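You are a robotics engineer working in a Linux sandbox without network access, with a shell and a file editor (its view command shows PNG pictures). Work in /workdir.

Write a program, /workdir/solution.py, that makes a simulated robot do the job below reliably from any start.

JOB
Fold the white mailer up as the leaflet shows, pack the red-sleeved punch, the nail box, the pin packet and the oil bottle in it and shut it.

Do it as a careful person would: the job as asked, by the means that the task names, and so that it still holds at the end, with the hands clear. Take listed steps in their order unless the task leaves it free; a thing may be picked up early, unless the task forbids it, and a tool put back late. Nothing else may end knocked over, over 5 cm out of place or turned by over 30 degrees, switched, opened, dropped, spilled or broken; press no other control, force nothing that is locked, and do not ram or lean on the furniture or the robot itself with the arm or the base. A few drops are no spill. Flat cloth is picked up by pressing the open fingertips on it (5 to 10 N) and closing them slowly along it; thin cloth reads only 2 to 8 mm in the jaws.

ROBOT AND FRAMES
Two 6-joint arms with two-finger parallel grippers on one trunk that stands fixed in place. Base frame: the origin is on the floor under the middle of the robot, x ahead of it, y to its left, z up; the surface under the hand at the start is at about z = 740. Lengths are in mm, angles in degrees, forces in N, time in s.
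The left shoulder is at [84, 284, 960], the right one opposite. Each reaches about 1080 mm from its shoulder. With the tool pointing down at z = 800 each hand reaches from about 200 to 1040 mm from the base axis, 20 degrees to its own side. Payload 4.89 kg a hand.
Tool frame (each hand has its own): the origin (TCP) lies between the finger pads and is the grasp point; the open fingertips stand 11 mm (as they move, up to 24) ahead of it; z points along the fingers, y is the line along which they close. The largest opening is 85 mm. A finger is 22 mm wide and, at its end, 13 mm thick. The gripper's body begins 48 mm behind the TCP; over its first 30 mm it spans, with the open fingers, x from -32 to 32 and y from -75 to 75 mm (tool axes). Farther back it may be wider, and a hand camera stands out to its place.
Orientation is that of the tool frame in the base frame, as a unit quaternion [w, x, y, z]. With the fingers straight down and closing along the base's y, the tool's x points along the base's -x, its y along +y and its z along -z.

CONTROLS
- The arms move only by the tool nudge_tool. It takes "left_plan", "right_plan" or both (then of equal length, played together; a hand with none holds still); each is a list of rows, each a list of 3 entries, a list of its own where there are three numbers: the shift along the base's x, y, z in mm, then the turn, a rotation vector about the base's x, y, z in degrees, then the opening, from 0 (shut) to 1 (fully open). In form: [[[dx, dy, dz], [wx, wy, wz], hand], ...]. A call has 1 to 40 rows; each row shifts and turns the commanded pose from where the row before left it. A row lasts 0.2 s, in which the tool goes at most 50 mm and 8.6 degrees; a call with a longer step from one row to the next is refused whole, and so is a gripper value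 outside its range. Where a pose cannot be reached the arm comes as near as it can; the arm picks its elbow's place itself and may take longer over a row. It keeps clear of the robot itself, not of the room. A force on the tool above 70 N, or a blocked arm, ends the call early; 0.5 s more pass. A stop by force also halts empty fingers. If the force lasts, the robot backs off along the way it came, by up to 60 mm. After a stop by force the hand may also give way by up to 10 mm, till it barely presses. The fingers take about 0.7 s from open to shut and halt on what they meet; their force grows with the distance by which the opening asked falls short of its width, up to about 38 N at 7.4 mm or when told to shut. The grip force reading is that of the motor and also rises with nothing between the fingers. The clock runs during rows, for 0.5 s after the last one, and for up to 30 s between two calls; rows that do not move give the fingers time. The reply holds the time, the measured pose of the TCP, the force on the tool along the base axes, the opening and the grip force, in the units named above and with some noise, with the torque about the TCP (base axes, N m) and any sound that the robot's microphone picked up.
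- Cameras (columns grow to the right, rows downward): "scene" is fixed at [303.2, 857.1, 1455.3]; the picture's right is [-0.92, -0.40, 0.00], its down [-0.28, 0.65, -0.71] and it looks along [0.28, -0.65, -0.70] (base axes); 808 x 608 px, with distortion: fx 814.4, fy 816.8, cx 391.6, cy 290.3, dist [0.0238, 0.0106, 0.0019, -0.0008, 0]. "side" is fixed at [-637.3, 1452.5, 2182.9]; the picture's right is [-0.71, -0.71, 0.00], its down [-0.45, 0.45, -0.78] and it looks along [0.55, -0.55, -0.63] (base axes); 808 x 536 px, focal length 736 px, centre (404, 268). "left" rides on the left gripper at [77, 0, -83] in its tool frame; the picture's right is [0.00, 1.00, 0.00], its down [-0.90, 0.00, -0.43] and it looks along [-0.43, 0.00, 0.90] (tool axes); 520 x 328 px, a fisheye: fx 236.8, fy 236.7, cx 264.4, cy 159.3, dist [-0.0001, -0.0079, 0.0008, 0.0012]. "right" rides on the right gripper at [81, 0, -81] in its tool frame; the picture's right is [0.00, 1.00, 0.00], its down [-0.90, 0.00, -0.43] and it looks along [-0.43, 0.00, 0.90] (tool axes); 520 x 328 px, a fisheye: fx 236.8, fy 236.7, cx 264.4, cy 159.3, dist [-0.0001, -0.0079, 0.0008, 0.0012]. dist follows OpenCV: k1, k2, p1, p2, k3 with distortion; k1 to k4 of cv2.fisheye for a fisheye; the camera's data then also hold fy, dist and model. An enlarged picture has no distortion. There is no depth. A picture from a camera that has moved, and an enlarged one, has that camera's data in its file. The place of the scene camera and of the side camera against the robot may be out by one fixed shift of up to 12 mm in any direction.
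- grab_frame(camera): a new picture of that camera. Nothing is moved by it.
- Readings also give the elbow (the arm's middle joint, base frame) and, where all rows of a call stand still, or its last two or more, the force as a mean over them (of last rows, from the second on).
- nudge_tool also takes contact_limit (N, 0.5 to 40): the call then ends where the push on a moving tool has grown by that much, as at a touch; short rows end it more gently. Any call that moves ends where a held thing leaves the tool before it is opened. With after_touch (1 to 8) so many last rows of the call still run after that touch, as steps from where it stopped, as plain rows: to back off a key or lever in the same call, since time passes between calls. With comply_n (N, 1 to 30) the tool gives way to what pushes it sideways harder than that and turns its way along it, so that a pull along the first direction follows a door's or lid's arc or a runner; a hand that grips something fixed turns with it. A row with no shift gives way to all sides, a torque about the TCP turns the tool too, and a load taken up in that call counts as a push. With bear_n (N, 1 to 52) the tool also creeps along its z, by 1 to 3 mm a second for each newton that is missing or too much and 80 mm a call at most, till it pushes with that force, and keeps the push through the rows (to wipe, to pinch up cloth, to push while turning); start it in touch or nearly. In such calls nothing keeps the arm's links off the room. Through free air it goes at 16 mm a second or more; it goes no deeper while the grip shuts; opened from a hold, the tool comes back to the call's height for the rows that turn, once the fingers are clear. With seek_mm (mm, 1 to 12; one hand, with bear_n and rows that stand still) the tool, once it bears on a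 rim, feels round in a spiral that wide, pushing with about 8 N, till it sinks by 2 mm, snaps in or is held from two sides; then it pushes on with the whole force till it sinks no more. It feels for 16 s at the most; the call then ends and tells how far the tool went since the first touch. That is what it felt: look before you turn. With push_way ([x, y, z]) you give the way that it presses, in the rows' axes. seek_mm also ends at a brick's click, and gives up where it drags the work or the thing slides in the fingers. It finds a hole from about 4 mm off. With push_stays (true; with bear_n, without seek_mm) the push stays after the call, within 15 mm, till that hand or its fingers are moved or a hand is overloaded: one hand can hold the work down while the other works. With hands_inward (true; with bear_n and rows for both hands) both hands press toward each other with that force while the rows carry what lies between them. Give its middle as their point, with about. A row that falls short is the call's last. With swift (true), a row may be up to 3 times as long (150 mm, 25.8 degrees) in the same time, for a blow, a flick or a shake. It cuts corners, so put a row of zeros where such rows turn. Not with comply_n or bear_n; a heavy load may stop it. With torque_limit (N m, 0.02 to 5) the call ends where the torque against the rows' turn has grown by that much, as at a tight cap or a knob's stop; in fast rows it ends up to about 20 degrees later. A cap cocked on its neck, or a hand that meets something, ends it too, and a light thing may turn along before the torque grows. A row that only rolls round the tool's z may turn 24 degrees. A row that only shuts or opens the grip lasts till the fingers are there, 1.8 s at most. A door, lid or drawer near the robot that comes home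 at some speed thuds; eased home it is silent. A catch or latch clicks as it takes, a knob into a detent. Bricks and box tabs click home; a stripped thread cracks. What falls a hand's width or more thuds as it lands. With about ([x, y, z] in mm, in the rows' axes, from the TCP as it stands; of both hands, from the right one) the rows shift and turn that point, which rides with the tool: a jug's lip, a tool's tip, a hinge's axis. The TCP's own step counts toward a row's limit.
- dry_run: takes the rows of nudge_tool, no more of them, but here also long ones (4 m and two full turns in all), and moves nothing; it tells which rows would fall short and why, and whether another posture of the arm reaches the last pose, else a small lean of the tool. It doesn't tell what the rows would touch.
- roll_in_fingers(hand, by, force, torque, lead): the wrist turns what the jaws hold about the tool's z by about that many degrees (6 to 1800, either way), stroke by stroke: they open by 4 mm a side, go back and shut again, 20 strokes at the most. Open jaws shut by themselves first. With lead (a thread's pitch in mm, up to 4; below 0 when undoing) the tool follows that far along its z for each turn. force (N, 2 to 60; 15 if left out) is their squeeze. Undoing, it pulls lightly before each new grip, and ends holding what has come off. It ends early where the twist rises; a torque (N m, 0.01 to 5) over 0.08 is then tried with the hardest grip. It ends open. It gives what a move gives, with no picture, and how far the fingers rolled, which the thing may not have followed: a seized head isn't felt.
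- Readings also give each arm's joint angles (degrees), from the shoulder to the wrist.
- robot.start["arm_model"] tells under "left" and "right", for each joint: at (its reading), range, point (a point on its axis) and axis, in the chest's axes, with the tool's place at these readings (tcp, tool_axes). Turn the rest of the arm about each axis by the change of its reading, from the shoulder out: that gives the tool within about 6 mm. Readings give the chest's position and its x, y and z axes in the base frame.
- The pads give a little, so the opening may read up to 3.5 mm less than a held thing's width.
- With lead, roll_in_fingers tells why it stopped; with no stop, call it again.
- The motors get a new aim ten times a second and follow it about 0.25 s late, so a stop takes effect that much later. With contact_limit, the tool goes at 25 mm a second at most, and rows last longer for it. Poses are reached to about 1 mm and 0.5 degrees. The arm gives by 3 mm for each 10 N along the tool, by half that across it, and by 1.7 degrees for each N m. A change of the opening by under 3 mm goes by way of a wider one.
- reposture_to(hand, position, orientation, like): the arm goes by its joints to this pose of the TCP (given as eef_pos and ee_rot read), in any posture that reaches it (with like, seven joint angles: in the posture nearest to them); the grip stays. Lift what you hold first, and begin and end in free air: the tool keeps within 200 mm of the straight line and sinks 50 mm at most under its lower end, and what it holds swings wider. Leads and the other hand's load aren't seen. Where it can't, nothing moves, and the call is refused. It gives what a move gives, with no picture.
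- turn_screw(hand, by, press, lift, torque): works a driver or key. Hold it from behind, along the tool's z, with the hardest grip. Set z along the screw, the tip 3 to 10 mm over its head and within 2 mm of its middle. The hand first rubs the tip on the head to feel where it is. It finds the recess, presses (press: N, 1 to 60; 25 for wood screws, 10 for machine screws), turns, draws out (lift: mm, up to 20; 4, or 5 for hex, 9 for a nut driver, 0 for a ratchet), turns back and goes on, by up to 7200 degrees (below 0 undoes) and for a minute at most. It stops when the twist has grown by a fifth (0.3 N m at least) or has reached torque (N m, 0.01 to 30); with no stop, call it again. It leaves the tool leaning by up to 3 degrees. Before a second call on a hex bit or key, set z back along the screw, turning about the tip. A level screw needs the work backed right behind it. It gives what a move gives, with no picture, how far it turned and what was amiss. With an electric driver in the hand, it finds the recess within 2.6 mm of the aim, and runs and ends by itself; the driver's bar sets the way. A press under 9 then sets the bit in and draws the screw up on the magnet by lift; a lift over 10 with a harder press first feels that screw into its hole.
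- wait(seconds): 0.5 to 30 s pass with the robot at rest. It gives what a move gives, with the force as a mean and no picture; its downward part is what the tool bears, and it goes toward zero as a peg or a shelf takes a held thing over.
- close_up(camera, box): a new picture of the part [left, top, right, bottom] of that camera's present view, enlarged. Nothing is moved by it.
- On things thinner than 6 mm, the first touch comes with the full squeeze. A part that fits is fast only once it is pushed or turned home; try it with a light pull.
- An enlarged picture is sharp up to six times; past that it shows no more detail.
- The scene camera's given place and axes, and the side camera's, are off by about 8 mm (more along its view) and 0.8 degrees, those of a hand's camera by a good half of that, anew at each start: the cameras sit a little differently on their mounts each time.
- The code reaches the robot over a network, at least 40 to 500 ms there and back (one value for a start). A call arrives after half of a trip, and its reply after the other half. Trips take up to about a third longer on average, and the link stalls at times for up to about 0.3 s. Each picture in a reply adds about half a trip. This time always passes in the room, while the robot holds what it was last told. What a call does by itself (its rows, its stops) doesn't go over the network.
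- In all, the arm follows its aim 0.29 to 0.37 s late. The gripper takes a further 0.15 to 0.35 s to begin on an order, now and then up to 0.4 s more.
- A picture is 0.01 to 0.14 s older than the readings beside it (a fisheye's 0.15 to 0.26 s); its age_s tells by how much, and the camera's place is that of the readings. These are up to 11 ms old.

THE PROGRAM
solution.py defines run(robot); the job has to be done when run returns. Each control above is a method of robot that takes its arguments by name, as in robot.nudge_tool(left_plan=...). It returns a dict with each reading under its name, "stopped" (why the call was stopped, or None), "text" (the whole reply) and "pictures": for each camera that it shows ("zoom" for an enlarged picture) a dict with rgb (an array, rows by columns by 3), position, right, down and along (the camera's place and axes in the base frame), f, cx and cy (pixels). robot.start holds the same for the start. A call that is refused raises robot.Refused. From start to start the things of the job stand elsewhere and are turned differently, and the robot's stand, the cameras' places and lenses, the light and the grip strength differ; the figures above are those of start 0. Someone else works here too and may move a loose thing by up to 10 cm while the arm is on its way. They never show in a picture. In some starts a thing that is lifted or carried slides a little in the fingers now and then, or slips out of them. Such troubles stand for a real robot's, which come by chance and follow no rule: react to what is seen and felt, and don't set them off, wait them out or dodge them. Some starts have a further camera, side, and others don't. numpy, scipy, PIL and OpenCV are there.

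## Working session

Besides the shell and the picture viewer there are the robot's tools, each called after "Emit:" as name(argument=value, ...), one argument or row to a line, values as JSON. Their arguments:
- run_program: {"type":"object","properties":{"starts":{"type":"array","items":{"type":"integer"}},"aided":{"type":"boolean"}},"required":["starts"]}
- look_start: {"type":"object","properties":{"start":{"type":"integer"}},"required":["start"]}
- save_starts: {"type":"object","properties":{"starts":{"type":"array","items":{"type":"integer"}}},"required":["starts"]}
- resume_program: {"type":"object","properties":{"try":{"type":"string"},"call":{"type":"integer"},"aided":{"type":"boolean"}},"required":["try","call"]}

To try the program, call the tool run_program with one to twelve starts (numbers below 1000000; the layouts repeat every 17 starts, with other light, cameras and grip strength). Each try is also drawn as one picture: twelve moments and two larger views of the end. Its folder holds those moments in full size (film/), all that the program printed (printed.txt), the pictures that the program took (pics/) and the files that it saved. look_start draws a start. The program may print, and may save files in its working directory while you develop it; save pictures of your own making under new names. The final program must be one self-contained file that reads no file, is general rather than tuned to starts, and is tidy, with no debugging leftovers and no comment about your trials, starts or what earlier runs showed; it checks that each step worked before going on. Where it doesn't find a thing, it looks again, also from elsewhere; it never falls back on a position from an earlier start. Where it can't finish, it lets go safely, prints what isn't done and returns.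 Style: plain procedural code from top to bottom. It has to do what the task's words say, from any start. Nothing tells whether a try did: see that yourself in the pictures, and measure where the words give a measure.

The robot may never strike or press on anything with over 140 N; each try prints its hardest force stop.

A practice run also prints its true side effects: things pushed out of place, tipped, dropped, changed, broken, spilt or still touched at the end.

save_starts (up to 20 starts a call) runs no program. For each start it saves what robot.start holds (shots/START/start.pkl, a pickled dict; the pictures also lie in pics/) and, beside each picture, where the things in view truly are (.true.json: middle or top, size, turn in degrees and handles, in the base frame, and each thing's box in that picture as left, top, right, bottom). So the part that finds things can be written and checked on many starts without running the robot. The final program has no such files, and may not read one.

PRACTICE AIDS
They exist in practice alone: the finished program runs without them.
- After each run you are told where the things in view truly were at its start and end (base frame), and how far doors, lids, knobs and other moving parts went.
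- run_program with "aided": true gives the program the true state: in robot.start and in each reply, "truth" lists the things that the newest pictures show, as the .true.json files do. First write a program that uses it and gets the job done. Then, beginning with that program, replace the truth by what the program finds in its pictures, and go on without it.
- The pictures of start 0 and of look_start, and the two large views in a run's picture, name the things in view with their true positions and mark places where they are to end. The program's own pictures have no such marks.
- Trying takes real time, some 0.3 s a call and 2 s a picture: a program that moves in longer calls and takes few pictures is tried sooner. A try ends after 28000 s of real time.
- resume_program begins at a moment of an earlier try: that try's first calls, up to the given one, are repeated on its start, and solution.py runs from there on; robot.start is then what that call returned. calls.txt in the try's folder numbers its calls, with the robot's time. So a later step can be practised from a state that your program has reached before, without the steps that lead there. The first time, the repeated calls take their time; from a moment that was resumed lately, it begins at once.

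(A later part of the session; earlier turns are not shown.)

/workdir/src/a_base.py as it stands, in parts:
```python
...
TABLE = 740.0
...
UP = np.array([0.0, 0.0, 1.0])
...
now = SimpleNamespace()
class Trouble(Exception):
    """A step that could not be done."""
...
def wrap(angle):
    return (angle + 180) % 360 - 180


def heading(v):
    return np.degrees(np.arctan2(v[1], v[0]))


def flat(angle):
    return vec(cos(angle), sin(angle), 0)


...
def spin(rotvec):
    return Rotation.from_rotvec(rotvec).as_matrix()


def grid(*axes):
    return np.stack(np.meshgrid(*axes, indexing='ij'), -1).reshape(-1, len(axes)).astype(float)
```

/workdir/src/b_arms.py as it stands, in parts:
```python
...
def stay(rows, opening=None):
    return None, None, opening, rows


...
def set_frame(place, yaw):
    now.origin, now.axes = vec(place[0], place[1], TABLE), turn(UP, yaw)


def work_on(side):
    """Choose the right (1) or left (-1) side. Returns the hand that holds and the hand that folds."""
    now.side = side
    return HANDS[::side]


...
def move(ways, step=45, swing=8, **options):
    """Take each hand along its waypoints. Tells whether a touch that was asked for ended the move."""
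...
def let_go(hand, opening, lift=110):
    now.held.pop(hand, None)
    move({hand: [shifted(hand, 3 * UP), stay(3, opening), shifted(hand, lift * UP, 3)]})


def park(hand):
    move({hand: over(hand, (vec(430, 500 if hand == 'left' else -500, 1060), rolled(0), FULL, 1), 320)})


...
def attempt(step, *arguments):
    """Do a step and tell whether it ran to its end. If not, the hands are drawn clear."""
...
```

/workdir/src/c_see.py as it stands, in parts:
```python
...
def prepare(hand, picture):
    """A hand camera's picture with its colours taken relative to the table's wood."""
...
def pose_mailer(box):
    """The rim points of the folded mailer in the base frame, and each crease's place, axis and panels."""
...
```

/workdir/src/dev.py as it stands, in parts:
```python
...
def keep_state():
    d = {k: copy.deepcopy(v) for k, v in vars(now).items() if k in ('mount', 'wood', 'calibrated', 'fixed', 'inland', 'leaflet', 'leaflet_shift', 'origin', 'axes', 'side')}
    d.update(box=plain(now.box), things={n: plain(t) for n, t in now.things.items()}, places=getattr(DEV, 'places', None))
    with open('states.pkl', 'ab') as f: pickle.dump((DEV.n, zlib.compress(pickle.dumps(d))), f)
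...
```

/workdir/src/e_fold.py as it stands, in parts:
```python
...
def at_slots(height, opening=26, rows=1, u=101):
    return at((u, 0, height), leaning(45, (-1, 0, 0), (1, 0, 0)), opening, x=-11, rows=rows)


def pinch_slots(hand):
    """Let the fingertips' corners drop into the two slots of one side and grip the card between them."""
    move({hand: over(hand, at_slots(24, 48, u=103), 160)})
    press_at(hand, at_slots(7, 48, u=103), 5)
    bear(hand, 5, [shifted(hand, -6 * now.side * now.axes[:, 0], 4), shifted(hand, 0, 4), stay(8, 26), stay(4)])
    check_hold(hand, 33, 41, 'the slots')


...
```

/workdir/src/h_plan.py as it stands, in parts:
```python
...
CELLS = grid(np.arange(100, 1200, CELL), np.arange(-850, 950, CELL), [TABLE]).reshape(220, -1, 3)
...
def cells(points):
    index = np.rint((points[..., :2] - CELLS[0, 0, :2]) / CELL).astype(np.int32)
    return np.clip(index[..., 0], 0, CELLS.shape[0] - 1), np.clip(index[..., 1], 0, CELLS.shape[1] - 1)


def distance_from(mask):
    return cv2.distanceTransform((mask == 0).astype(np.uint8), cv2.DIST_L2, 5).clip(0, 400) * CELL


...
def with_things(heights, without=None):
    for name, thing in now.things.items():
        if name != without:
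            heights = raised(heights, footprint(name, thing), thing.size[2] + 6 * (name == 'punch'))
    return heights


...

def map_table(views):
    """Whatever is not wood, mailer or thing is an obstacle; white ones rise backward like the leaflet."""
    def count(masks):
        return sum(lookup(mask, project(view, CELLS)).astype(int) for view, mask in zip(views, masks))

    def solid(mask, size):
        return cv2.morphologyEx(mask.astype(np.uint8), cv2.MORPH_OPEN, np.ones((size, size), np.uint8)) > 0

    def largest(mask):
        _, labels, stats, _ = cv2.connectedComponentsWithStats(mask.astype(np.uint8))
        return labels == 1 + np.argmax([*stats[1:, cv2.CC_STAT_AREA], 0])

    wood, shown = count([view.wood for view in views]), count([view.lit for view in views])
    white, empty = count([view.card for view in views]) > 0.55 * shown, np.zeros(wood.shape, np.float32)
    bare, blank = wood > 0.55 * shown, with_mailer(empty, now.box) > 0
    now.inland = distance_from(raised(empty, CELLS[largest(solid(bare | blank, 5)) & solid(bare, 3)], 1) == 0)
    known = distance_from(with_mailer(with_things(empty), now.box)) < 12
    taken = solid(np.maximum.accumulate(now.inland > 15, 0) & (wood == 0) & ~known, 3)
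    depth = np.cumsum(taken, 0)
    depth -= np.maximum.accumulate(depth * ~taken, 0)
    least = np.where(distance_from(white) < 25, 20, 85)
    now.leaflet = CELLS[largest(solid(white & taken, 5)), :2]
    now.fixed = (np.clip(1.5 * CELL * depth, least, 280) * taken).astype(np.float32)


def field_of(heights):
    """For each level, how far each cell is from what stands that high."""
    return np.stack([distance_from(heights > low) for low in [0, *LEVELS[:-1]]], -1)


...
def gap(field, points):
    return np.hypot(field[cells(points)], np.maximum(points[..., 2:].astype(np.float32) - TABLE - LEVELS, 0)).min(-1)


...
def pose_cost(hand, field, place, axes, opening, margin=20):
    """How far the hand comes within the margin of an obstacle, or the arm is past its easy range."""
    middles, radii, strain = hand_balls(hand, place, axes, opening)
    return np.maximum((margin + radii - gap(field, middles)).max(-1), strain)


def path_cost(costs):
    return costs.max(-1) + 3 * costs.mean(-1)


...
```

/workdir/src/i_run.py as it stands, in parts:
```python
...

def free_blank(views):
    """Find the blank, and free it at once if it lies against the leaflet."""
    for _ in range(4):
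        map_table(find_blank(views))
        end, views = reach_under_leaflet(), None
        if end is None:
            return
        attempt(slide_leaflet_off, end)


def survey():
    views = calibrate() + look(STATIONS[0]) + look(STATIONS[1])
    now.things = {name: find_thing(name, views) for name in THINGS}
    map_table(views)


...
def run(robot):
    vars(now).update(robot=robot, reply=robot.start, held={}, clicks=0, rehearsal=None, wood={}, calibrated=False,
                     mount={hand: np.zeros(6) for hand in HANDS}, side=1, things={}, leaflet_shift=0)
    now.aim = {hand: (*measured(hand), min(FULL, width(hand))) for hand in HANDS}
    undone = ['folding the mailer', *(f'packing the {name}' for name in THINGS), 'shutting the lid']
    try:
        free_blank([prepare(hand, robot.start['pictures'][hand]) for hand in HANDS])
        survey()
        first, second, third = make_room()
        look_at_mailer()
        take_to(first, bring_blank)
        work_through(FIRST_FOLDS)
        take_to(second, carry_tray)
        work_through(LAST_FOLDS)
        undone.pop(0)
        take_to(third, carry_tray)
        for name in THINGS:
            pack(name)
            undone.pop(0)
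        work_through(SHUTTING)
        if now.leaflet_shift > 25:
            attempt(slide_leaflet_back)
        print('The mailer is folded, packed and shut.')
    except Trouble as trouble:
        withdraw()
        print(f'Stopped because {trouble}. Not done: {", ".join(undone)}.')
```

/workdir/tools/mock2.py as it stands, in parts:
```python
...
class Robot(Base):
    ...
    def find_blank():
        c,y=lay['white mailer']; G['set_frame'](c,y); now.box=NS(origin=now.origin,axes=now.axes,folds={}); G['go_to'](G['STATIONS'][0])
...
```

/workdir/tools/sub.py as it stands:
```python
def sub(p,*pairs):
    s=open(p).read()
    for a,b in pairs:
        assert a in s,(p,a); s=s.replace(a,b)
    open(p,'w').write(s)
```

```bash
cd /workdir && ls runs/055_start7; grep -n "def pull\|def free_blank\|def move_blank\|def near_leaflet" -A22 runs/055_start7/solution.py 2>/dev/null | head -120; head -40 runs/055_start7/log.txt
```

```text
calls.txt
data.pkl
film
film.png
log.txt
pics
printed.txt
solution.py
states.pkl
trace.txt
1358:def move_blank(routes, height):
1359-    """Carry the blank at this height along the cheapest route, with the hand and the slots that suit it best.
1360-
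1361-    A route is an extra cost and the poses (x, y, yaw) that the blank passes through.
1362-    """
1363-    field, options = field_of(with_things(now.fixed)), []
1364-    blank = pose_mailer(SimpleNamespace(origin=0.6 * height * UP, axes=np.eye(3), folds={}))[0][::8]
1365-    grips = {}
1366-    for side in (1, -1):
1367-        work_on(side)
1368-        place, axes, _, _ = at_slots(height)
1369-        grips[side] = now.axes.T @ (place - now.origin), now.axes.T @ axes
1370-    for extra, poses in routes:
1371-        poses = np.array([(*now.origin[:2], heading(now.axes[:, 0])), *poses])
1372-        path = np.vstack([np.linspace(a, b, int(np.linalg.norm((b - a) / (25, 25, 6))) + 2) for a, b in zip(poses, poses[1:])])
1373-        turns = spin(np.outer(np.radians(path[:, 2]), UP))
1374-        origins = path * (1, 1, 0) + TABLE * UP
1375-        extra += path_cost(np.maximum(30 - gap(field, origins[:, None] + blank @ turns.swapaxes(1, 2)), 0).max(-1)) + len(path) / 10
1376-        options += [(extra + 2 * path_cost(pose_cost(hand, field, origins + turns @ place, turns @ axes, 36)), hand, side, path)
1377-                    for hand in HANDS for side, (place, axes) in grips.items()]
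1378-    _, hand, side, path = min(options, key=lambda option: option[0])
1379-    park(HANDS[hand == 'left'])
1380-    work_on(side)
--
1390:def free_blank():
1391-    """Slide the blank out from anything that it lies against, so that it can be lifted."""
1392-    for _ in range(4):
1393-        if distance_from(now.fixed)[cells(pose_mailer(now.box)[0])].min() > 25:
1394-            return
1395-        attempt(move_blank, [(0, [(*(now.origin + 110 * flat(way))[:2], heading(now.axes[:, 0]))])
1396-                             for way in range(0, 360, 15)], 9)
1397-        survey()
1398-
1399-
1400-def bring_blank(place):
1401-    """Bring the blank to its place with the front wall toward the robot; if it lies far out, in two goes."""
1402-    yaw = heading(now.axes[:, 0])
1403-    turned = yaw + wrap(-90 - yaw)
1404-    vias = [now.origin[:2], place, *grid(range(420, 701, 70), range(-200, 151, 70))]
1405-    routes = [(0, [(*via, yaw), (*via, goal), (*place, goal)]) for via in vias for goal in (turned - 360, turned, turned + 360)
1406-              if abs(goal - yaw) < 330]
1407-    move_blank(routes + [(60, [(*via, yaw)]) for via in grid((560, 620), (-100, -30, 40))], 75)
1408-
1409-
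1410-# ---------------------------------------------------------------- the job
1411-# A step comes with its arguments and the least angles at which it must leave its creases.
1412-
21 44s calibrate at 758,-93 -18.8 err 0.3,0.8,0.6 0.2  [1.00 2.8] [0.77 0.6] [0.87 0.6] [1.02 0.5]
27 54s things punch 662,-383 m2.5 h32 err -5.1,4.8 1 | nail box 520,157 m2.0 h22 err -2.0,-0.6 1 | pin packet 635,156 m2.9 h18 err -0.4,2.0 -179 | oil bottle 447,73 m3.3 h18 err 1.3,1.0 -2
43 99s calibrate at 731,-201 -18.8 err -0.8,0.1,0.3 0.2  [1.00 0.5]
49 110s things punch 659,-386 m2.3 h32 err -4.4,0.7 0 | nail box 522,157 m1.6 h22 err -0.5,-0.9 2 | pin packet 632,157 m3.2 h18 err 1.1,-0.9 -179 | oil bottle 447,72 m2.8 h18 err 0.2,1.0 -2
65 161s calibrate at 623,-173 -18.9 err -0.5,0.6,0.2 0.1  [1.01 0.5]
71 171s things punch 660,-387 m1.9 h32 err -3.1,0.6 0 | nail box 523,158 m1.7 h22 err 1.2,0.0 1 | pin packet 634,155 m3.5 h18 err 0.3,1.9 178 | oil bottle 448,74 m2.7 h18 err 1.6,-0.4 -2
71 171s place 570,-20
71 171s place 560,30
71 171s place 590,30
71 171s shift nail box 475,330 60
73 182s   spot nail box 523,159 m1.8 h22 err 1.4,0.5 1
80 200s shift pin packet 685,240 120
82 205s   spot pin packet 634,158 m2.7 h18 err -1.8,-0.0 -180
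85 213s PRINT shift_thing: the left hand missed the pin packet
88 218s shift pin packet 685,240 120
90 222s   spot pin packet 677,213 m4.4 h55 err 8.8,0.2 -89
92 228s   spot pin packet 685,218 m1.9 h18 err -0.6,1.7 179
94 234s   spot pin packet 686,221 m2.8 h18 err -3.6,0.4 179
101 253s shift oil bottle 640,330 90
103 259s   spot oil bottle 447,73 m3.0 h18 err 0.5,0.7 0
113 286s look at 620,-173 -18.9 err -2.8,0.3,-0.1 0.1  [1.01 0.7]
124 328s look at 570,-18 -90.1 err -1.4,-0.8,0.1 -0.1  [1.00 0.6]
142 390s look at 572,-12 -90.4 err -0.6,0.0,-0.7 -0.4 fr=34/31 ba=31/29 [1.00 0.7]
156 460s look at 575,-12 -89.8 err -0.8,0.0,-0.4 0.2 fr=89/84 ba=84/84 lbe=-2/-9 rbe=-2/-9 [0.85 0.7]
168 514s look at 577,-12 -89.8 err -0.5,-1.3,-0.3 0.2 rfe=72/73 rbe=76/71 [0.92 0.7]
180 569s look at 575,-12 -89.8 err -0.7,-1.1,-0.5 0.2 lfe=72/67 lbe=77/66 [0.88 0.7]
195 617s look at 578,-14 -90.6 err -0.5,0.0,-0.1 -0.6 ba=78/77 lfe=86/67 lbe=80/67 lo=2/1 lt=-1/-0 [0.96 0.7]
210 670s look at 577,-13 -90.4 err -0.8,-1.2,-0.3 -0.4 ba=77/76 lo=43/42 lt=2/1 [0.92 0.7]
221 703s look at 557,25 -90.2 err -0.3,-1.0,-0.3 -0.2  [0.85 0.7]
236 750s look at 555,27 -90.2 err -1.0,-0.9,-0.3 -0.2 ba=74/73 rbe=81/71 ro=47/48 rt=-9/-2 ri=-1/-13 [0.85 0.7]
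262 823s look at 558,27 -91.4 err -0.9,-0.9,-0.3 -0.4 ba=83/88 lbe=89/83 lo=53/51 lt=63/40 li=47/66 rt=-11/-2 ri=-3/-13 [0.86 0.7]
288 895s look at 564,28 -92.0 err 0.8,-0.2,-0.6 -0.0 ba=84/85 lo=54/51 lt=13/39 li=92/68 rt=-11/-2 ri=-3/-13 [0.89 0.7]
295 920s    * roll_side:939<attempt:307<work_through:1432 row 8 (left hand): the held thing left the tool; the commanded pose i
303 942s    * roll_side:951<attempt:307<work_through:1432 row 3 (left hand): the held thing left the tool; the commanded pose i
322 980s look at 546,280 -89.6 err -2.3,45.7,-0.1 -26.6 ba=36/74 lfe=89/81 lbe=89/69 lo=98/14 lt=88/26 li=89/69 rbe=81/92 rt=-13/-2 ri=-4/-13 [0.10 1.9] [0.19 1.9] [0.32 3.1]
323 980s PRINT Stopped because the mailer was not seen clearly. Not done: folding the mailer, packing the punch, packing the nail box, packing the pin packet, packing the oil bottle, shutting the lid.
```

```bash
cd /workdir && cp -r src /tmp/src_066 && python3 - <<'E'
import re
p='src/h_plan.py'; s=open(p).read()
i=s.index('def bring_blank(place):')
s=s[:i]+'''def move_blank(routes, height):
    """Carry the blank at this height along the cheapest route, with the hand and the slots that suit it best.

    A route is an extra cost and the poses (x, y, yaw) that the blank passes through.
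    """
    field, options, grips = field_of(with_things(now.fixed)), [], {}
    blank = pose_mailer(SimpleNamespace(origin=0.6 * height * UP, axes=np.eye(3), folds={}))[0][::8]
    for side in (1, -1):
        work_on(side)
        grip, axes, _, _ = at_slots(height)
        grips[side] = now.axes.T @ (grip - now.origin), now.axes.T @ axes
    for extra, poses in routes:
        poses = np.array([(*now.origin[:2], heading(now.axes[:, 0])), *poses])
        path = np.vstack([np.linspace(a, b, int(np.linalg.norm((b - a) / (25, 25, 6))) + 2) for a, b in zip(poses, poses[1:])])
        turns = spin(np.outer(np.radians(path[:, 2]), UP))
        origins = path * (1, 1, 0) + TABLE * UP
        extra += path_cost(np.maximum(30 - gap(field, origins[:, None] + blank @ turns.swapaxes(1, 2)), 0).max(-1)) + len(path) / 10
        options += [(extra + 2 * path_cost(pose_cost(hand, field, origins + turns @ grip, turns @ axes, 36)), hand, side, path)
                    for hand in HANDS for side, (grip, axes) in grips.items()]
    _, hand, side, path = min(options, key=lambda option: option[0])
    park(HANDS[hand == 'left'])
    work_on(side)
    pinch_slots(hand)
    way = [at_slots(height, rows=6)]
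    for x, y, yaw in path:
        set_frame((x, y), yaw)
        way.append(at_slots(height))
    move({hand: way + [stay(2), at_slots(min(12, height), rows=6), at_slots(5, rows=2)]}, step=25, swing=6.5)
    let_go(hand, 48, 60)


def slide_blank_off():
    move_blank([(0, [(*(now.origin + 110 * flat(way))[:2], heading(now.axes[:, 0]))]) for way in range(0, 360, 15)], 9)


def bring_blank(place):
    """Bring the blank to its place with the front wall toward the robot; if it lies far out, in two goes."""
    yaw = heading(now.axes[:, 0])
    turned = yaw + wrap(-90 - yaw)
    routes = [(0, [(*via, yaw), (*via, goal), (*place, goal)])
              for via in [now.origin[:2], place, *grid(range(420, 701, 70), range(-200, 151, 70))]
              for goal in (turned - 360, turned, turned + 360) if abs(goal - yaw) < 330]
    move_blank(routes + [(60, [(*via, yaw)]) for via in grid((560, 620), (-100, -30, 40))], 75)


'''
s=s.replace("    now.leaflet = CELLS[largest(solid(white & taken, 5)), :2]\n","")
open(p,'w').write(s)
p='src/i_run.py'; s=open(p).read()
i=s.index('def free_blank(views):'); j=s.index('def survey():')
s=s[:i]+s[j:]
s=s.replace('''    map_table(views)


def make_room''','''    map_table(views)


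def free_blank():
    """Slide the blank out from anything that it lies against, so that it can be lifted."""
    for _ in range(4):
        survey()
        if distance_from(now.fixed)[cells(pose_mailer(now.box)[0])].min() > 25:
            return
        attempt(slide_blank_off)
    raise Trouble('the blank is caught')


def make_room''')
s=s.replace("""        free_blank([prepare(hand, robot.start['pictures'][hand]) for hand in HANDS])
        survey()
""","""        find_blank([prepare(hand, robot.start['pictures'][hand]) for hand in HANDS])
        free_blank()
""")
s=s.replace("""        if now.leaflet_shift > 25:
            attempt(slide_leaflet_back)
""","").replace(", leaflet_shift=0","")
open(p,'w').write(s)
E
cat /tmp/q2.py; sed -n 1,200p tools/mock2.py | head -80; ls runs/048* runs/049* -d; ls runs/048_start12
```

```text
import sys
exec(open('tools/ev.py').read().split("if __name__")[0])
tiles=[]
for f in sorted(glob.glob('runs/05*/data.pkl')):
    S=stream(f); V=[]; 
    for r in S:
        if r['kind']=='calibrate': V=[]
        if r['kind']=='view': V.append(r)
        if r['kind']=='map' and len(V)>=10:
            now.wood={}; now.mount={h:np.zeros(6) for h in HANDS}; now.calibrated=True
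            views=[prepare(v['hand'],v['pic']) for v in V[-10:]]
            now.box=SimpleNamespace(**r['box']); now.things={n:SimpleNamespace(**t) for n,t in r['things'].items()}
            map_table(views)
            im=np.dstack([np.clip(now.fixed*1.0+60*(now.fixed>0),0,255),40*(now.inland>0)+100*(with_things(now.fixed*0)>0),200*(with_mailer(now.fixed*0,now.box)>0)]).astype(np.uint8)[::-1,::-1][20:190,30:320].copy()
            cv2.putText(im,f.split('/')[1],(3,14),0,.5,(255,255,0)); tiles.append(im); V=[]
while len(tiles)%3: tiles.append(tiles[0]*0)
Image.fromarray(np.vstack([np.hstack(tiles[i:i+3]) for i in range(0,len(tiles),3)])).save('v/s.png')
"""mock2.py [-k] layouts... : runs solution.py's planning with true places and an IK-only robot"""
import sys,os,re,time,numpy as np
sys.path.insert(0,os.path.dirname(__file__)); import kin
from mock import segd, Robot as Base
from scipy.spatial.transform import Rotation as Rot
np.set_printoptions(suppress=True,linewidth=200)
def layouts():
    L={}
    for l in open('/workdir/v/layouts.txt'):
        if l[0]!=' ': cur=L[int(l.split()[0])]={}; continue
        m=re.match(r'\s+([a-z -]+) (\[.*?\]) (\[.*?\]) (\S+)',l)
        if m: cur[m[1]]=(np.array(eval(m[2])),float(m[4]))
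    for k,v in {4:(840,400),8:(880,400),9:(900,450)}.items(): L[k].setdefault('leaflet',(np.array([*v,873.]),-90))
    return L
IK='-k' in sys.argv
class Robot(Base):
    def nudge_tool(s,left_plan=None,right_plan=None,**kw):
        G=s.G; s.n+=1; f=sys._getframe(); names=[]
        while f: names.append(f.f_code.co_name); f=f.f_back
        at='<'.join(n for n in names[2:5] if not n.startswith('<')); n=len(left_plan or right_plan); s.t+=n*.2+.9; P={h:[] for h in s.q}
        for i in range(n):
            for h,pl in (('left',left_plan),('right',right_plan)):
                if not pl: continue
                d,w,g=pl[i]; assert np.linalg.norm(d)<=50 and np.linalg.norm(w)<=8.6
                if 'contact_limit' in kw: s.t+=max(0,np.linalg.norm(d)/25-.2)
                p,R,_=s.P[h]; s.P[h]=[p+d,Rot.from_rotvec(np.radians(w)).as_matrix()@R,g]; P[h].append((*s.P[h][:2],g*85))
                if not IK: continue
                q,e=kin.ik(h,*s.P[h][:2],s.q[h]); s.q[h]=q; T=f'{h} q={np.round(q).astype(int).tolist()}'
                if e>1.5: s.warn((at,h,'SHORT'),e,T)
                elif q[2]<18: s.warn((at,h,'stretch'),-q[2],T)
                if q[2]>152: s.warn((at,h,'curl'),q[2],T)
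                if abs(q[4])<12 or abs(q[4])>165: s.warn((at,h,'wrist'),1,T)
                s.err=max(s.err,abs(G['wrap'](abs(G['posture'](h,*s.P[h][:2])[1])-abs(q[5]))) if e<1.5 else 0)
            if IK and i%2==0:
                c=min((segd(a,b,c,d)-r-k,n,m) for n,a,b,r in s.caps('left') for m,c,d,k in s.caps('right'))
                if c[0]<10: s.warn((at,'near'),-c[0],f'{c[1]}-{c[2]}')
        now=G['now']
        if hasattr(now,'fixed'):
            skip=[x for x in now.things if any(k in at for k in ('pick','thing','set_down','put_in','pack'))]
            H=G['with_things'](now.fixed) if not skip else now.fixed
            key=H.sum()
            if key!=s.key: s.key,s.field=key,G['field_of'](H)
            for h in P:
                if P[h]:
                    m,r,st=G['hand_balls'](h,*map(np.array,zip(*P[h]))); c=(r-G['gap'](s.field,m)); i=np.unravel_index(c.argmax(),c.shape)
                    if c.max()>-8: s.warn((at,h,'room'),c.max(),f'ball {i[1]} {np.round(m[i])}')
                    if st.max()>5: s.warn((at,h,'strain'),st.max(),'')
        return s.reply()
    def warn(s,k,v,txt):
        if k not in s.w or v>s.w[k][0]: s.w[k]=(v,txt)
def trial(k,lay):
    G={}; exec(open('/workdir/solution.py').read().split('# DEV')[0],G); now=G['now']; NS=G['SimpleNamespace']; flat=G['flat']; out=[]
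    r=Robot(0,0); r.G=G; r.t=0; r.key=None; r.err=0
    def find_blank():
        c,y=lay['white mailer']; G['set_frame'](c,y); now.box=NS(origin=now.origin,axes=now.axes,folds={}); G['go_to'](G['STATIONS'][0])
    def survey():
        now.box.origin,now.box.axes=now.origin,now.axes
        for n,(_,size) in G['THINGS'].items():
            c,y=lay[n if n!='punch' else 'red-sleeved punch']; now.things[n]=NS(centre=c-flat(y)*{'punch':27,'oil bottle':10}.get(n,0),way=flat(y),size=size)
        C=G['CELLS']; c,y=lay['leaflet']; d=C-c; a=d@flat(y); b=d@flat(y+90)+96
        now.fixed=(np.clip(1.5*b,20,280)*((abs(a)<210)&(b>0))+85*((C[...,1]>640)&(C[...,0]>470))).clip(0,280).astype(np.float32)
        edge=min(430,min(v[0][0] for v in lay.values())-25); now.inland=G['distance_from'](C[...,0]<edge)
    def look_at_mailer(worked=()):
        now.box.origin,now.box.axes=now.origin,now.axes; G['go_to'](G['beside_mailer']()); r.t+=2
    def wrapf(name,fmt):
        f=G[name]
        def g(*a):
            t=time.time(); v=f(*a)
            if now.rehearsal is None: out.append(fmt(a,v))
            return v
        G[name]=g
    G.update(find_blank=find_blank,survey=survey,look_at_mailer=look_at_mailer,calibrate=lambda:None,snap=lambda h:None,spot_thing=lambda n,v,near=None:now.things[n],check_hold=lambda *a:None,is_in_tray=lambda *a:True,print=lambda *a:out.append(str(a[0])[:60]))
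    wrapf('choose_place',lambda a,v:str(np.round(v).astype(int).tolist())); wrapf('shift_thing',lambda a,v:f'{a[0][:3]}->{a[1][:2].astype(int).tolist()}')
    wrapf('pinch_slots',lambda a,v:f'{a[0][0]}{now.side:+d}@{np.round(now.origin[:2]).astype(int).tolist()}')
    t=time.time(); G['run'](r); print(k,' '.join(out),f'| {r.n} calls {r.t:.0f}s cpu {time.time()-t:.0f} rollerr {r.err:.0f}')
    for key,v in r.w.items(): print('    ',*key,f'{v[0]:.0f}',v[1])
if __name__=='__main__':
    L=layouts()
    for k in [int(a) for a in sys.argv[1:] if a!='-k'] or L: trial(k,L[k])
runs/048_start7
runs/049_start12
runs/049_start15
runs/049_start5ls: cannot access 'runs/048_start12': No such file or directory
```

```bash
cd /workdir && python3 - <<'E'
import sys; sys.path.insert(0,'tools')
from sub import sub
sub('src/dev.py',("'leaflet', 'leaflet_shift', ",""))
E
./mk2 src/dev.py && python3 -m pyflakes solution.py 2>/dev/null | head
```

```text
1652 solution.py
```

Emit:
run_program(
  starts=[0],
  aided=true,
)

```text
start 0: the program ran to its end; ended at 884 s after 304 calls; force stops 0; side effects: none; picture: runs/067_start0/film.png
truly, at the start (base frame, mm): white mailer middle [538.0, 71.0, 741.0], turned -113.0 degrees; red-sleeved punch middle [611.0, -285.0, 762.0], turned 160.0 degrees; white mailer inside top [542.0, 69.0, 743.0], turned -113.0 degrees; nail box middle [792.0, 189.0, 751.0], turned 33.0 degrees; pin packet middle [483.0, 318.0, 749.0], turned -45.0 degrees; oil bottle middle [539.0, 434.0, 749.0], turned -44.0 degrees; leaflet middle [796.0, 475.0, 873.0], turned -84.0 degrees; white mailer right back ear middle [568.0, -84.0, 741.0], turned to 0.0 degrees (shut 90.0, open 0.0); white mailer right lid wing middle [656.0,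 -109.0, 741.0], turned to 0.0 degrees (shut 90.0, open 0.0); white mailer right outer wall middle [484.0, -57.0, 741.0], turned to -0.0 degrees (shut 90.0, open 0.0); white mailer right wall top middle [471.0, -88.0, 741.0], turned to 0.0 degrees (shut 90.0, open 0.0); white mailer lid middle [702.0, 2.0, 741.0], turned to -0.0 degrees (shut 90.0, open 0.0); white mailer back wall middle [621.0, 36.0, 741.0], turned to -0.0 degrees (shut 90.0, open 0.0); white mailer right inner wall middle [458.0, -119.0, 741.0], turned to 0.0 degrees (shut 90.0, open 0.0); white mailer left inner wall middle [618.0, 261.0, 741.0], turned to 0.0 degrees (shut 90.0, open 0.0); punch rest middle [610.0, -286.0, 745.0], turned 160.0 degrees
truly, at the end (base frame, mm): white mailer middle [589.0, 31.0, 741.0], turned -92.0 degrees; white mailer inside top [593.0, 31.0, 743.0], turned -92.0 degrees; nail box middle [606.0, 98.0, 754.0], turned -2.0 degrees; pin packet middle [610.0, 45.0, 752.0], turned -6.0 degrees; oil bottle middle [601.0, -10.0, 752.0], turned -2.0 degrees; white mailer left wall top middle [592.0, 137.0, 803.0], turned to 87.1 degrees (shut 90.0, open 0.0); white mailer right wall top middle [586.0, -74.0, 803.0], turned to 87.6 degrees (shut 90.0, open 0.0); white mailer left front ear middle [557.0, 137.0, 773.0], turned to 89.5 degrees (shut 90.0, open 0.0); white mailer left lid wing middle [592.0, 129.0, 778.0], turned to 89.0 degrees (shut 90.0, open 0.0); white mailer right front ear middle [551.0, -73.0, 773.0], turned to 89.5 degrees (shut 90.0, open 0.0); white mailer left outer wall middle [592.0, 140.0, 772.0], turned to 89.5 degrees (shut 90.0, open 0.0); white mailer right lid wing middle [587.0, -66.0, 778.0], turned to 89.0 degrees (shut 90.0, open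 0.0); white mailer left inner wall middle [592.0, 133.0, 773.0], turned to 92.2 degrees (shut 90.0, open 0.0); white mailer right outer wall middle [586.0, -77.0, 772.0], turned to 89.5 degrees (shut 90.0, open 0.0); white mailer right inner wall middle [587.0, -70.0, 773.0], turned to 91.7 degrees (shut 90.0, open 0.0); white mailer left back ear middle [625.0, 136.0, 770.0], turned to 89.5 degrees (shut 90.0, open 0.0)
truly, parts that move: white mailer right back ear turns from 90 (shut) to 0 (open) degrees: 0 at the start, 0 to 0 on the way, 0 at the end; white mailer right lid wing turns from 90 (shut) to 0 (open) degrees: 0 at the start, 0 to 0 on the way, 0 at the end; white mailer right outer wall turns from 90 (shut) to 0 (open) degrees: -0 at the start, -0 to -0 on the way, 0 at the end; white mailer right wall top turns from 90 (shut) to 0 (open) degrees: 0 at the start, 0 to 0 on the way, -0 at the end; white mailer lid turns from 90 (shut) to 0 (open) degrees: -0 at the start, -0 to -0 on the way, -0 at the end; white mailer back wall turns from 90 (shut) to 0 (open) degrees: -0 at the start, -0 to -0 on the way, 0 at the end; white mailer right inner wall turns from 90 (shut) to 0 (open) degrees: 0 at the start, 0 to 0 on the way, -0 at the end; white mailer left inner wall turns from 90 (shut) to 0 (open) degrees: 0 at the start, 0 to 0 on the way, 0 at the end
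fetch: the left hand lost its hold
The mailer is folded, packed and shut.
```

```bash
cd /workdir; ./lg 067_start0 190
```

```text
067_start0 14:58
0 0s find at 534,71 -113.1 err 1.8,-3.9,0.2 -0.1  [1.00 2.5]
9 18s calibrate at 538,71 -113.0 err 0.1,0.5,0.0 0.0  [1.01 0.4]
15 26s things punch 640,-293 m2.4 h32 err -3.1,-2.6 -1 | nail box 792,188 m1.7 h22 err -0.5,-1.3 0 | pin packet 484,316 m2.5 h18 err 2.3,-0.7 178 | oil bottle 532,439 m2.9 h18 err 1.0,-1.3 -
15 26s place 570,50
15 26s place 580,170
15 26s place 590,30
15 26s shift oil bottle 520,465 30
17 35s   spot oil bottle 532,440 m2.7 h18 err 0.7,-0.5 1
24 51s shift pin packet 460,330 60
26 57s   spot pin packet 484,317 m2.0 h18 err 1.6,0.4 179
33 74s shift nail box 655,345 0
35 79s   spot nail box 794,190 m1.7 h22 err 2.0,0.2 -1
45 99s look at 539,70 -112.9 err 0.5,1.1,-0.1 0.1  [1.01 0.6]
55 131s look at 570,51 -90.4 err -0.5,-0.7,-0.2 -0.4  [0.99 0.6]
73 195s look at 571,56 -90.8 err 0.8,-0.6,-0.2 0.2 fr=33/30 ba=30/29 [1.00 0.7]
87 260s look at 574,56 -90.3 err 0.7,-0.1,-0.5 -0.3 fr=91/84 ba=84/84 [0.78 0.7]
99 312s look at 577,56 -90.7 err 1.2,-0.0,-0.6 0.3 fr=91/84 rfe=72/68 rbe=74/69 [0.89 0.7]
111 364s look at 578,56 -91.1 err 1.0,-0.1,-0.6 -0.1 fr=91/84 lfe=72/77 lbe=83/71 [0.88 0.7]
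126 412s look at 577,56 -91.0 err 0.2,-1.3,-0.6 -0.0 fr=91/84 ba=75/73 lo=46/48 lt=-8/-3 li=-1/-14 [0.91 0.7]
137 442s look at 579,171 -90.4 err -0.4,-1.3,-0.3 -0.4 fr=91/84 li=-2/-14 [0.93 0.7]
152 485s look at 578,170 -90.4 err -0.1,-0.8,-0.5 -0.4 fr=91/84 ba=73/71 lt=-10/-3 li=-3/-14 rbe=81/69 ro=48/48 rt=-10/1 ri=-0/-13 [0.89 0.7]
165 531s    * bear:262<roll_side:959<attempt:307  heard: click, click
171 540s look at 582,172 -92.0 err -0.1,-0.6,-0.6 -0.0 fr=91/84 ba=87/84 lo=90/90 lt=90/89 li=89/90 rt=-11/1 ri=-1/-13 [0.84 0.7]
183 583s    * bear:262<roll_side:959<attempt:307  heard: click, click
192 598s look at 582,170 -92.1 err 1.4,-0.6,-0.4 -0.1 ro=90/90 rt=88/88 ri=89/91 [0.70 0.7] [0.76 0.7]
203 628s look at 587,33 -90.3 err 1.2,-1.6,-0.5 -0.3  [0.70 0.7]
205 632s   spot punch 639,-295 m1.3 h32 err -2.9,-0.1 0
220 670s look at 583,33 -91.5 err 0.1,-1.4,-0.5 -0.5  [0.67 0.7] [0.74 0.7]
220 670s in tray punch True 4,-31,19 y-92.0 t19
222 675s   spot nail box 656,346 m1.9 h22 err 2.0,1.9 179
237 705s look at 582,33 -91.5 err -0.3,-1.7,-0.5 -0.5  [0.67 0.7] [0.73 0.8]
237 705s in tray nail box True -33,20,14 y-1.0 t0
239 711s   spot pin packet 459,330 m2.7 h18 err 2.4,0.8 1
243 722s    * carry_thing:1025<fetch:1079<attempt:307 row 14 (left hand): the held thing left the tool; the commanded pose 
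243 722s PRINT fetch: the left hand lost its hold
252 735s look at 583,33 -91.3 err -0.1,-1.0,-0.4 -0.3  [0.70 0.7] [0.73 0.7]
252 735s in tray pin packet False -262,-63,9 y36.0 t0
254 742s   spot pin packet 526,298 m3.5 h18 err 1.1,1.0 2
256 746s   spot pin packet 529,297 m2.6 h18 err 2.2,-1.4 -1
268 773s look at 583,32 -91.4 err 0.7,-0.8,-0.6 -0.4  [0.72 0.7]
268 773s in tray pin packet True -7,24,12 y-1.0 t0
270 778s   spot oil bottle 522,467 m3.3 h18 err 2.9,2.1 -1
282 805s look at 583,30 -91.4 err 0.9,-1.3,-0.4 -0.4  [0.71 0.7]
282 805s in tray oil bottle True 41,19,12 y-1.0 t0
291 832s look at 584,28 -91.3 err 1.9,-0.9,-0.3 -0.3 ba=91/85 li=33/33 lw=92/86 rw=91/86 [0.75 0.8]
304 883s look at 590,29 -91.8 err 1.6,1.4,-0.2 0.2 fr=90/84 li=81/91 tu=91/88 [0.73 0.8]
304 883s PRINT The mailer is folded, packed and shut.
fetch: the left hand lost its hold
The mailer is folded, packed and shut.
```

View /workdir/runs/067_start0/film.png

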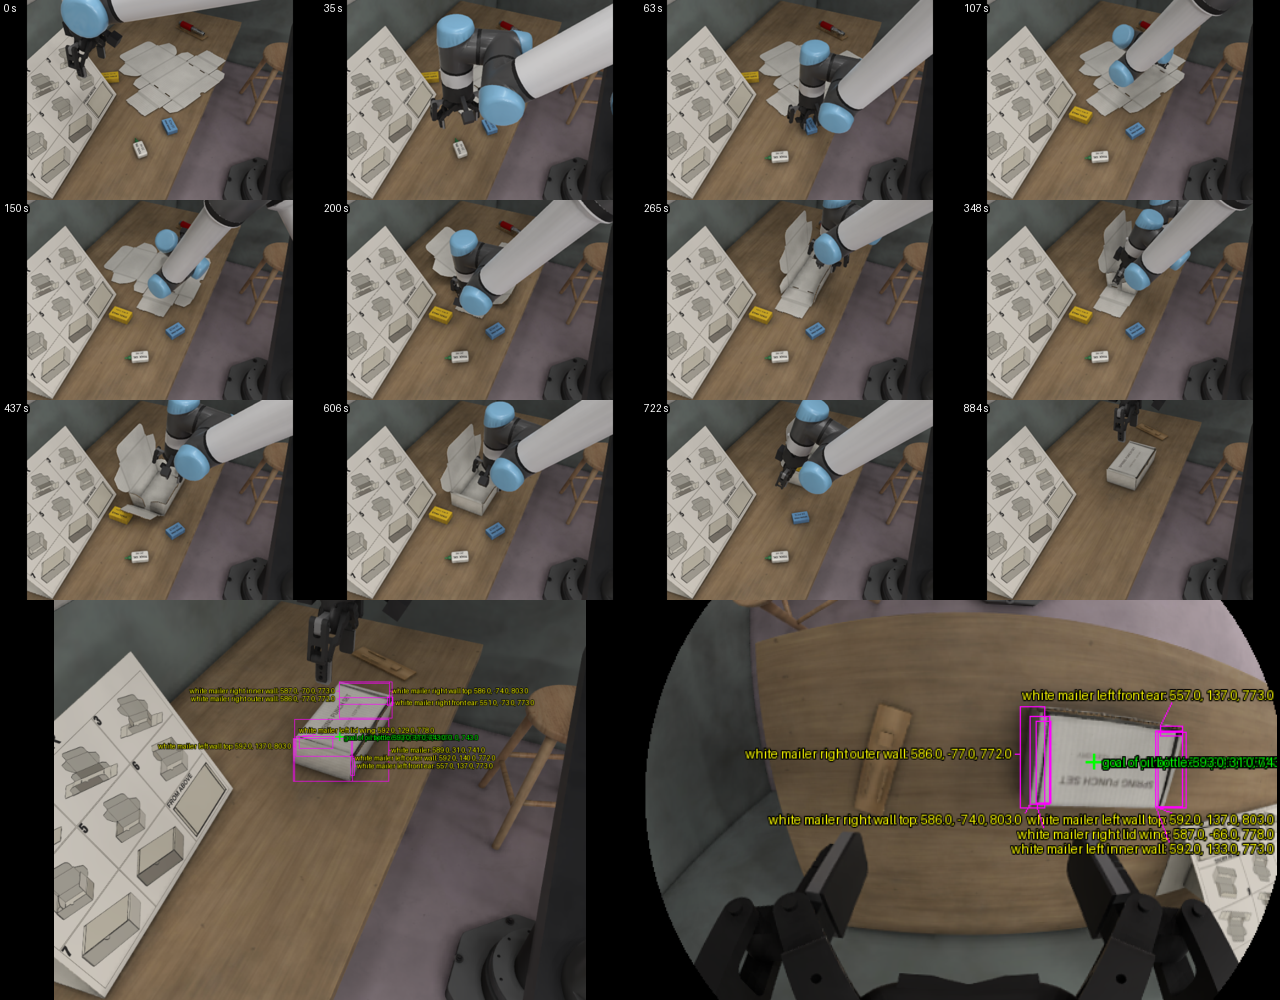

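```bash
cd /workdir; ./tr 067_start0 291 304 230; ls runs/067_start0/film runs/067_start0/pics | head -30; ls runs/067_start0/pics | wc -l
```

```text
292 back_up:1140<shut_lid:1173<attempt:307 |R -18,73,36 w76.2 F1,0,-0 M-2,1,1 y-91 t0 ba91 li33 lbe90 lw86 lo90 lt87 li92 rbe90 rw86 ri92
293 crease_tuck:1153<shut_lid:1175<attempt:307 |L -73,-40,190 w2.5 F2,-1,3 |r -18,73,36 w76.2 F2,0,-0 M-3,1,2 y-92 t0 ba91 li36 lbe90 lw87 lo90 lt87 li92 rbe90 ri92
294 crease_tuck:1156<shut_lid:1175<attempt:307 |L -75,-55,157 w2.5 F-2,0,2 |r -18,73,36 w76.2 F0,1,-0 M-4,4,1 y-92 t0 ba91 li36 tu51 lfe90 lbe90 lw87 lo90 lt87 li92 rbe90
295 crease_tuck:1159<shut_lid:1175<attempt:307 |L -200,-51,221 w45.5 F-1,0,-0 |r -18,73,36 w76.2 F-1,1,1 M-4,4,1 y-92 t0 fr84 ba91 li36 lbe90 lw87 lo90 lt87 li92 rbe90 ri92
296 shut_lid:1176<attempt:307 |L -36,-25,93 w46.2 F0,-3,3 |r -18,73,36 w76.2 F-1,2,0 M-4,4,1 y-92 t0 fr84 ba91 li59 tu106 lfe90 lbe90 lw88 lo90 lt87 li92
297 shut_lid:1176<attempt:307 |L -35,-29,80 w47.5 F-1,-7,6 |r -17,73,34 w76.2 F0,3,-1 M-4,4,1 y-92 t0 fr84 ba91 li69 tu101 lfe90 lbe90 lw88 lo90 lt87 li92
298 shut_lid:1180<attempt:307 |L -35,-43,84 w71.8 F0,0,2 |R 84,112,135 w76.2 F0,0,-0 M-3,5,1 y-92 t0 fr84 ba91 li72 tu98 lfe90 lbe90 lw88 lo90 lt87 li92
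299 shut_lid:1182<attempt:307 |L -37,-40,68 w72.8 F3,2,5 |r 83,112,134 w76.2 F0,0,0 M-3,5,1 y-92 t0 fr84 ba91 li83 tu94 lfe90 lbe90 lw89 lo90 lt87 li92
300 bear:262<shut_lid:1183<attempt:307 |L -35,-39,57 w74.0 F-1,3,11 |r 83,112,135 w76.2 F0,0,-0 M-3,5,1 y-92 t0 fr84 ba91 li91 tu88 lfe90 lbe90 lw89 lo90 lt87 li92
301 shut_lid:1184<attempt:307 |L -35,-41,153 w72.1 F0,0,0 |R 219,20,201 w76.2 F0,0,1 M-3,5,1 y-92 t0 fr84 ba91 li91 tu88 lfe90 lbe90 lw89 lo90 lt87 li92
runs/067_start0/film:
00_0s.png
01_35s.png
02_63s.png
03_107s.png
04_150s.png
05_200s.png
06_265s.png
07_348s.png
08_437s.png
09_606s.png
10_722s.png
11_884s.png

runs/067_start0/pics:
000_left.json
000_left.png
000_right.json
000_right.png
000_scene.json
000_scene.png
000_side.json
000_side.png
003_left.json
003_left.png
004_right.json
004_right.png
007_left.json
007_left.png
008_right.json
142
```

```bash
cd /workdir && cat tools/ev.py; cat tools/vt.py | head -40; cat tools/res.py
```

```text
"""offline check of look_at_mailer on saved data: tools/ev.py RUN... [-v n]"""
import sys,pickle,glob,time,copy
exec(''.join(open(f).read() for f in sorted(glob.glob('src/[a-i]_*.py'))))
from PIL import Image
TN = {'front': 'front wall', 'back': 'back wall', 'lid': 'lid', 'tuck': 'tuck flap'}
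for _s in ('left ', 'right '):
    TN.update({_s + a: _s + b for a, b in (('front ear', 'front ear'), ('back ear', 'back ear'), ('wing', 'lid wing'), ('outer', 'outer wall'), ('top', 'wall top'), ('inner', 'inner wall'))})
ab = lambda n: ''.join(w[0] for w in n.split()) if ' ' in n else n[:2]
def stream(f):
    out=[]
    with open(f,'rb') as h:
        while True:
            try: out.append(pickle.load(h))
            except EOFError: return out
def looks(run):
    for f in sorted(glob.glob(f'runs/{run}*/data.pkl')):
        cur=None
        for r in stream(f)+[dict(kind='end')]:
            if r['kind']=='view':
                if cur and len(cur['views'])<6 and r['n']-cur['last']<=3: cur['views'].append(r); cur['last']=r['n']
            else:
                if cur and cur['views']: yield cur
                cur=dict(r,views=[],last=r['n']+1,run=f.split('/')[1]) if r['kind']=='look' else None
def overlay(view,box,z=2):
    im=cv2.resize(view.lens['rgb'],None,fx=z,fy=z,interpolation=cv2.INTER_CUBIC)
    P,Wy,O,_=pose_mailer(box); k,q,n,g=outline_in(view,P,Wy,O); off,f=edge_offsets(view,q,n,2)
    for p,o,ok in zip(q,off,f): cv2.circle(im,tuple(np.rint((p+.5)*z-.5).astype(int)),1,(0,255,0) if ok and abs(o)<1.2 else (255,0,0),-1)
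    return im
def setup(L):
    now.wood={}; now.mount=copy.deepcopy(L['mount']); now.calibrated=True; now.rehearsal=None
    now.box=SimpleNamespace(**copy.deepcopy(L['prior'])); now.origin,now.axes=now.box.origin,now.box.axes
    return [prepare(v['hand'],v['pic']) for v in L['views']]
def line(L,b):
    T=L['views'][-1]['T']; m=T.get('white mailer')
    if not m: return ' '.join(f"{ab(n)}={b.folds.get(n,0):.0f}" for n in b.folds)
    A=turn(UP,m['yaw']); e=A.T@(b.origin-vec(*m['centre'][:2],TABLE))
    tf={n:T[t]['now'] for n,t in TN.items() if t in T}
    return f"err {e[0]:.1f},{e[1]:.1f} {wrap(heading(b.axes[:,0])-m['yaw']):.1f} "+' '.join(f"{ab(n)}={b.folds.get(n,0):.0f}/{tf[n]:.0f}" for n in tf if n in L['worked'] or abs(b.folds.get(n,0)-tf[n])>6)
if __name__=='__main__':
    args=sys.argv[1:]; show=None
    if '-v' in args: i=args.index('-v'); show=int(args[i+1]); args=args[:i]
    for run in args:
        for L in looks(run):
            if show and L['n']!=show: continue
            if L['worked']==['left outer']: L['worked'].append('left top')
            V=setup(L); pairs=[V[i:i+2] for i in range(0,len(V),2)]; used=[]; fits=[]
            def look(st):
                used.append(pairs[min(len(used),len(pairs)-1)]); return used[-1]
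            ff=fit_mailer
            def fit_mailer(*a,**k):
                r=ff(*a,**k); fits.append(f'[{r[0]:.2f} {r[1]:.1f}]'); return r
            t=time.time()
            try: look_at_mailer(L['worked']); s=''
            except Trouble as e: s='TROUBLE'
            fit_mailer=ff
            print(L['run'],L['n'],line(L,now.box),*fits,s,f'{time.time()-t:.1f}s')
            if show: Image.fromarray(np.hstack([overlay(v,now.box,2)[:,120:920] for v in used[-1]])).save('v/s.png')
import sys; RUN=sys.argv[1]
exec(open('tools/ev.py').read().split("if __name__")[0])
for r in stream(glob.glob(f'runs/{RUN}*/data.pkl')[0]):
    if r['kind']=='view' and r['hand']=='left':
        m=r['T']['white mailer']; print(r['n'], round(r['t'],1), m['centre'], m['yaw'], m['tilt'], {ab(n):round(r['T'][t]['now']) for n,t in TN.items() if t in r['T'] and abs(r['T'][t]['now'])>1.6}, [r['T'][n]['centre'][:2] for n in ('nail box','pin packet','oil bottle')])
"""res.py RUN CALL 'code' -> e/opt.py that resumes with the state kept last at or before CALL+8"""
import sys,glob,pickle,base64,zlib
run,call,code=sys.argv[1],int(sys.argv[2]),sys.argv[3]
S=[]
with open(glob.glob(f'runs/{run}*/states.pkl')[0],'rb') as f:
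    while True:
        try: S.append(pickle.load(f))
        except EOFError: break
n,b=[s for s in S if s[0]<=call+8][-1]; print('state of call',n,[s[0] for s in S])
open('e/opt.py','w').write(f"def real_run(robot):\n    first, second, third = restore(robot, {base64.b85encode(b)!r}, {call})\n"+''.join('    '+l+'\n' for l in code.split('\n')))
```

```bash
cd /workdir && python3 tools/ev.py 067 -v 233 ; python3 tools/ev.py 067 | cut -c1-170
```

```text
067_start0 42 err 0.5,1.1 0.1  [1.01 0.6]  0.1s
067_start0 52 err -0.5,-0.7 -0.4  [0.99 0.6]  0.1s
067_start0 70 err 0.8,-0.6 0.2 fr=33/30 ba=30/29 [1.00 0.7]  0.3s
067_start0 84 err 0.7,-0.1 -0.3 fr=91/84 ba=84/84 [0.78 0.7]  0.3s
067_start0 96 err 1.2,-0.0 0.3 fr=91/84 rfe=72/68 rbe=74/69 [0.89 0.7]  0.5s
067_start0 108 err 1.0,-0.1 -0.1 fr=91/84 lfe=72/77 lbe=83/71 [0.88 0.7]  0.5s
067_start0 123 err 0.2,-1.3 -0.0 fr=91/84 ba=75/73 lo=46/48 lt=-8/-3 li=-1/-14 [0.91 0.7]  0.6s
067_start0 134 err -0.4,-1.3 -0.4 fr=91/84 li=-2/-14 [0.93 0.7]  0.1s
067_start0 149 err -0.1,-0.8 -0.4 fr=91/84 ba=73/71 lt=-10/-3 li=-3/-14 rbe=81/69 ro=48/48 rt=-10/1 ri=-0/-13 [0.89 0.7]  0.5s
067_start0 168 err -0.1,-0.6 -0.0 fr=91/84 ba=87/84 lo=90/90 lt=90/89 li=89/90 rt=-11/1 ri=-1/-13 [0.84 0.7]  0.8s
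067_start0 186 err 1.4,-0.6 -0.1 ro=90/90 rt=88/88 ri=89/91 [0.70 0.7] [0.76 0.7]  1.6s
067_start0 200 err 1.2,-1.6 -0.3  [0.70 0.7]  0.1s
067_start0 214 err 0.1,-1.4 -0.5  [0.67 0.7] [0.74 0.7]  0.3s
067_start0 231 err -0.3,-1.7 -0.5  [0.67 0.7] [0.73 0.8]  0.3s
067_start0 246 err -0.1,-1.0 -0.3  [0.70 0.7] [0.73 0.7]  0.3s
067_start0 265 err 0.7,-0.8 -0.4  [0.72 0.7]  0.1s
067_start0 279 err 0.9,-1.3 -0.4  [0.71 0.7]  0.1s
067_start0 288 err 1.9,-0.9 -0.3 ba=91/85 li=33/33 lw=92/86 rw=91/86 [0.75 0.8]  0.8s
067_start0 301 err 1.6,1.4 0.2 fr=90/84 li=81/91 tu=91/88 [0.73 0.8]  0.5s
```

```bash
cd /workdir && python3 tools/ev.py 067 -v 265
```

```text
067_start0 265 err 0.7,-0.8 -0.4  [0.72 0.7]  0.1s
```

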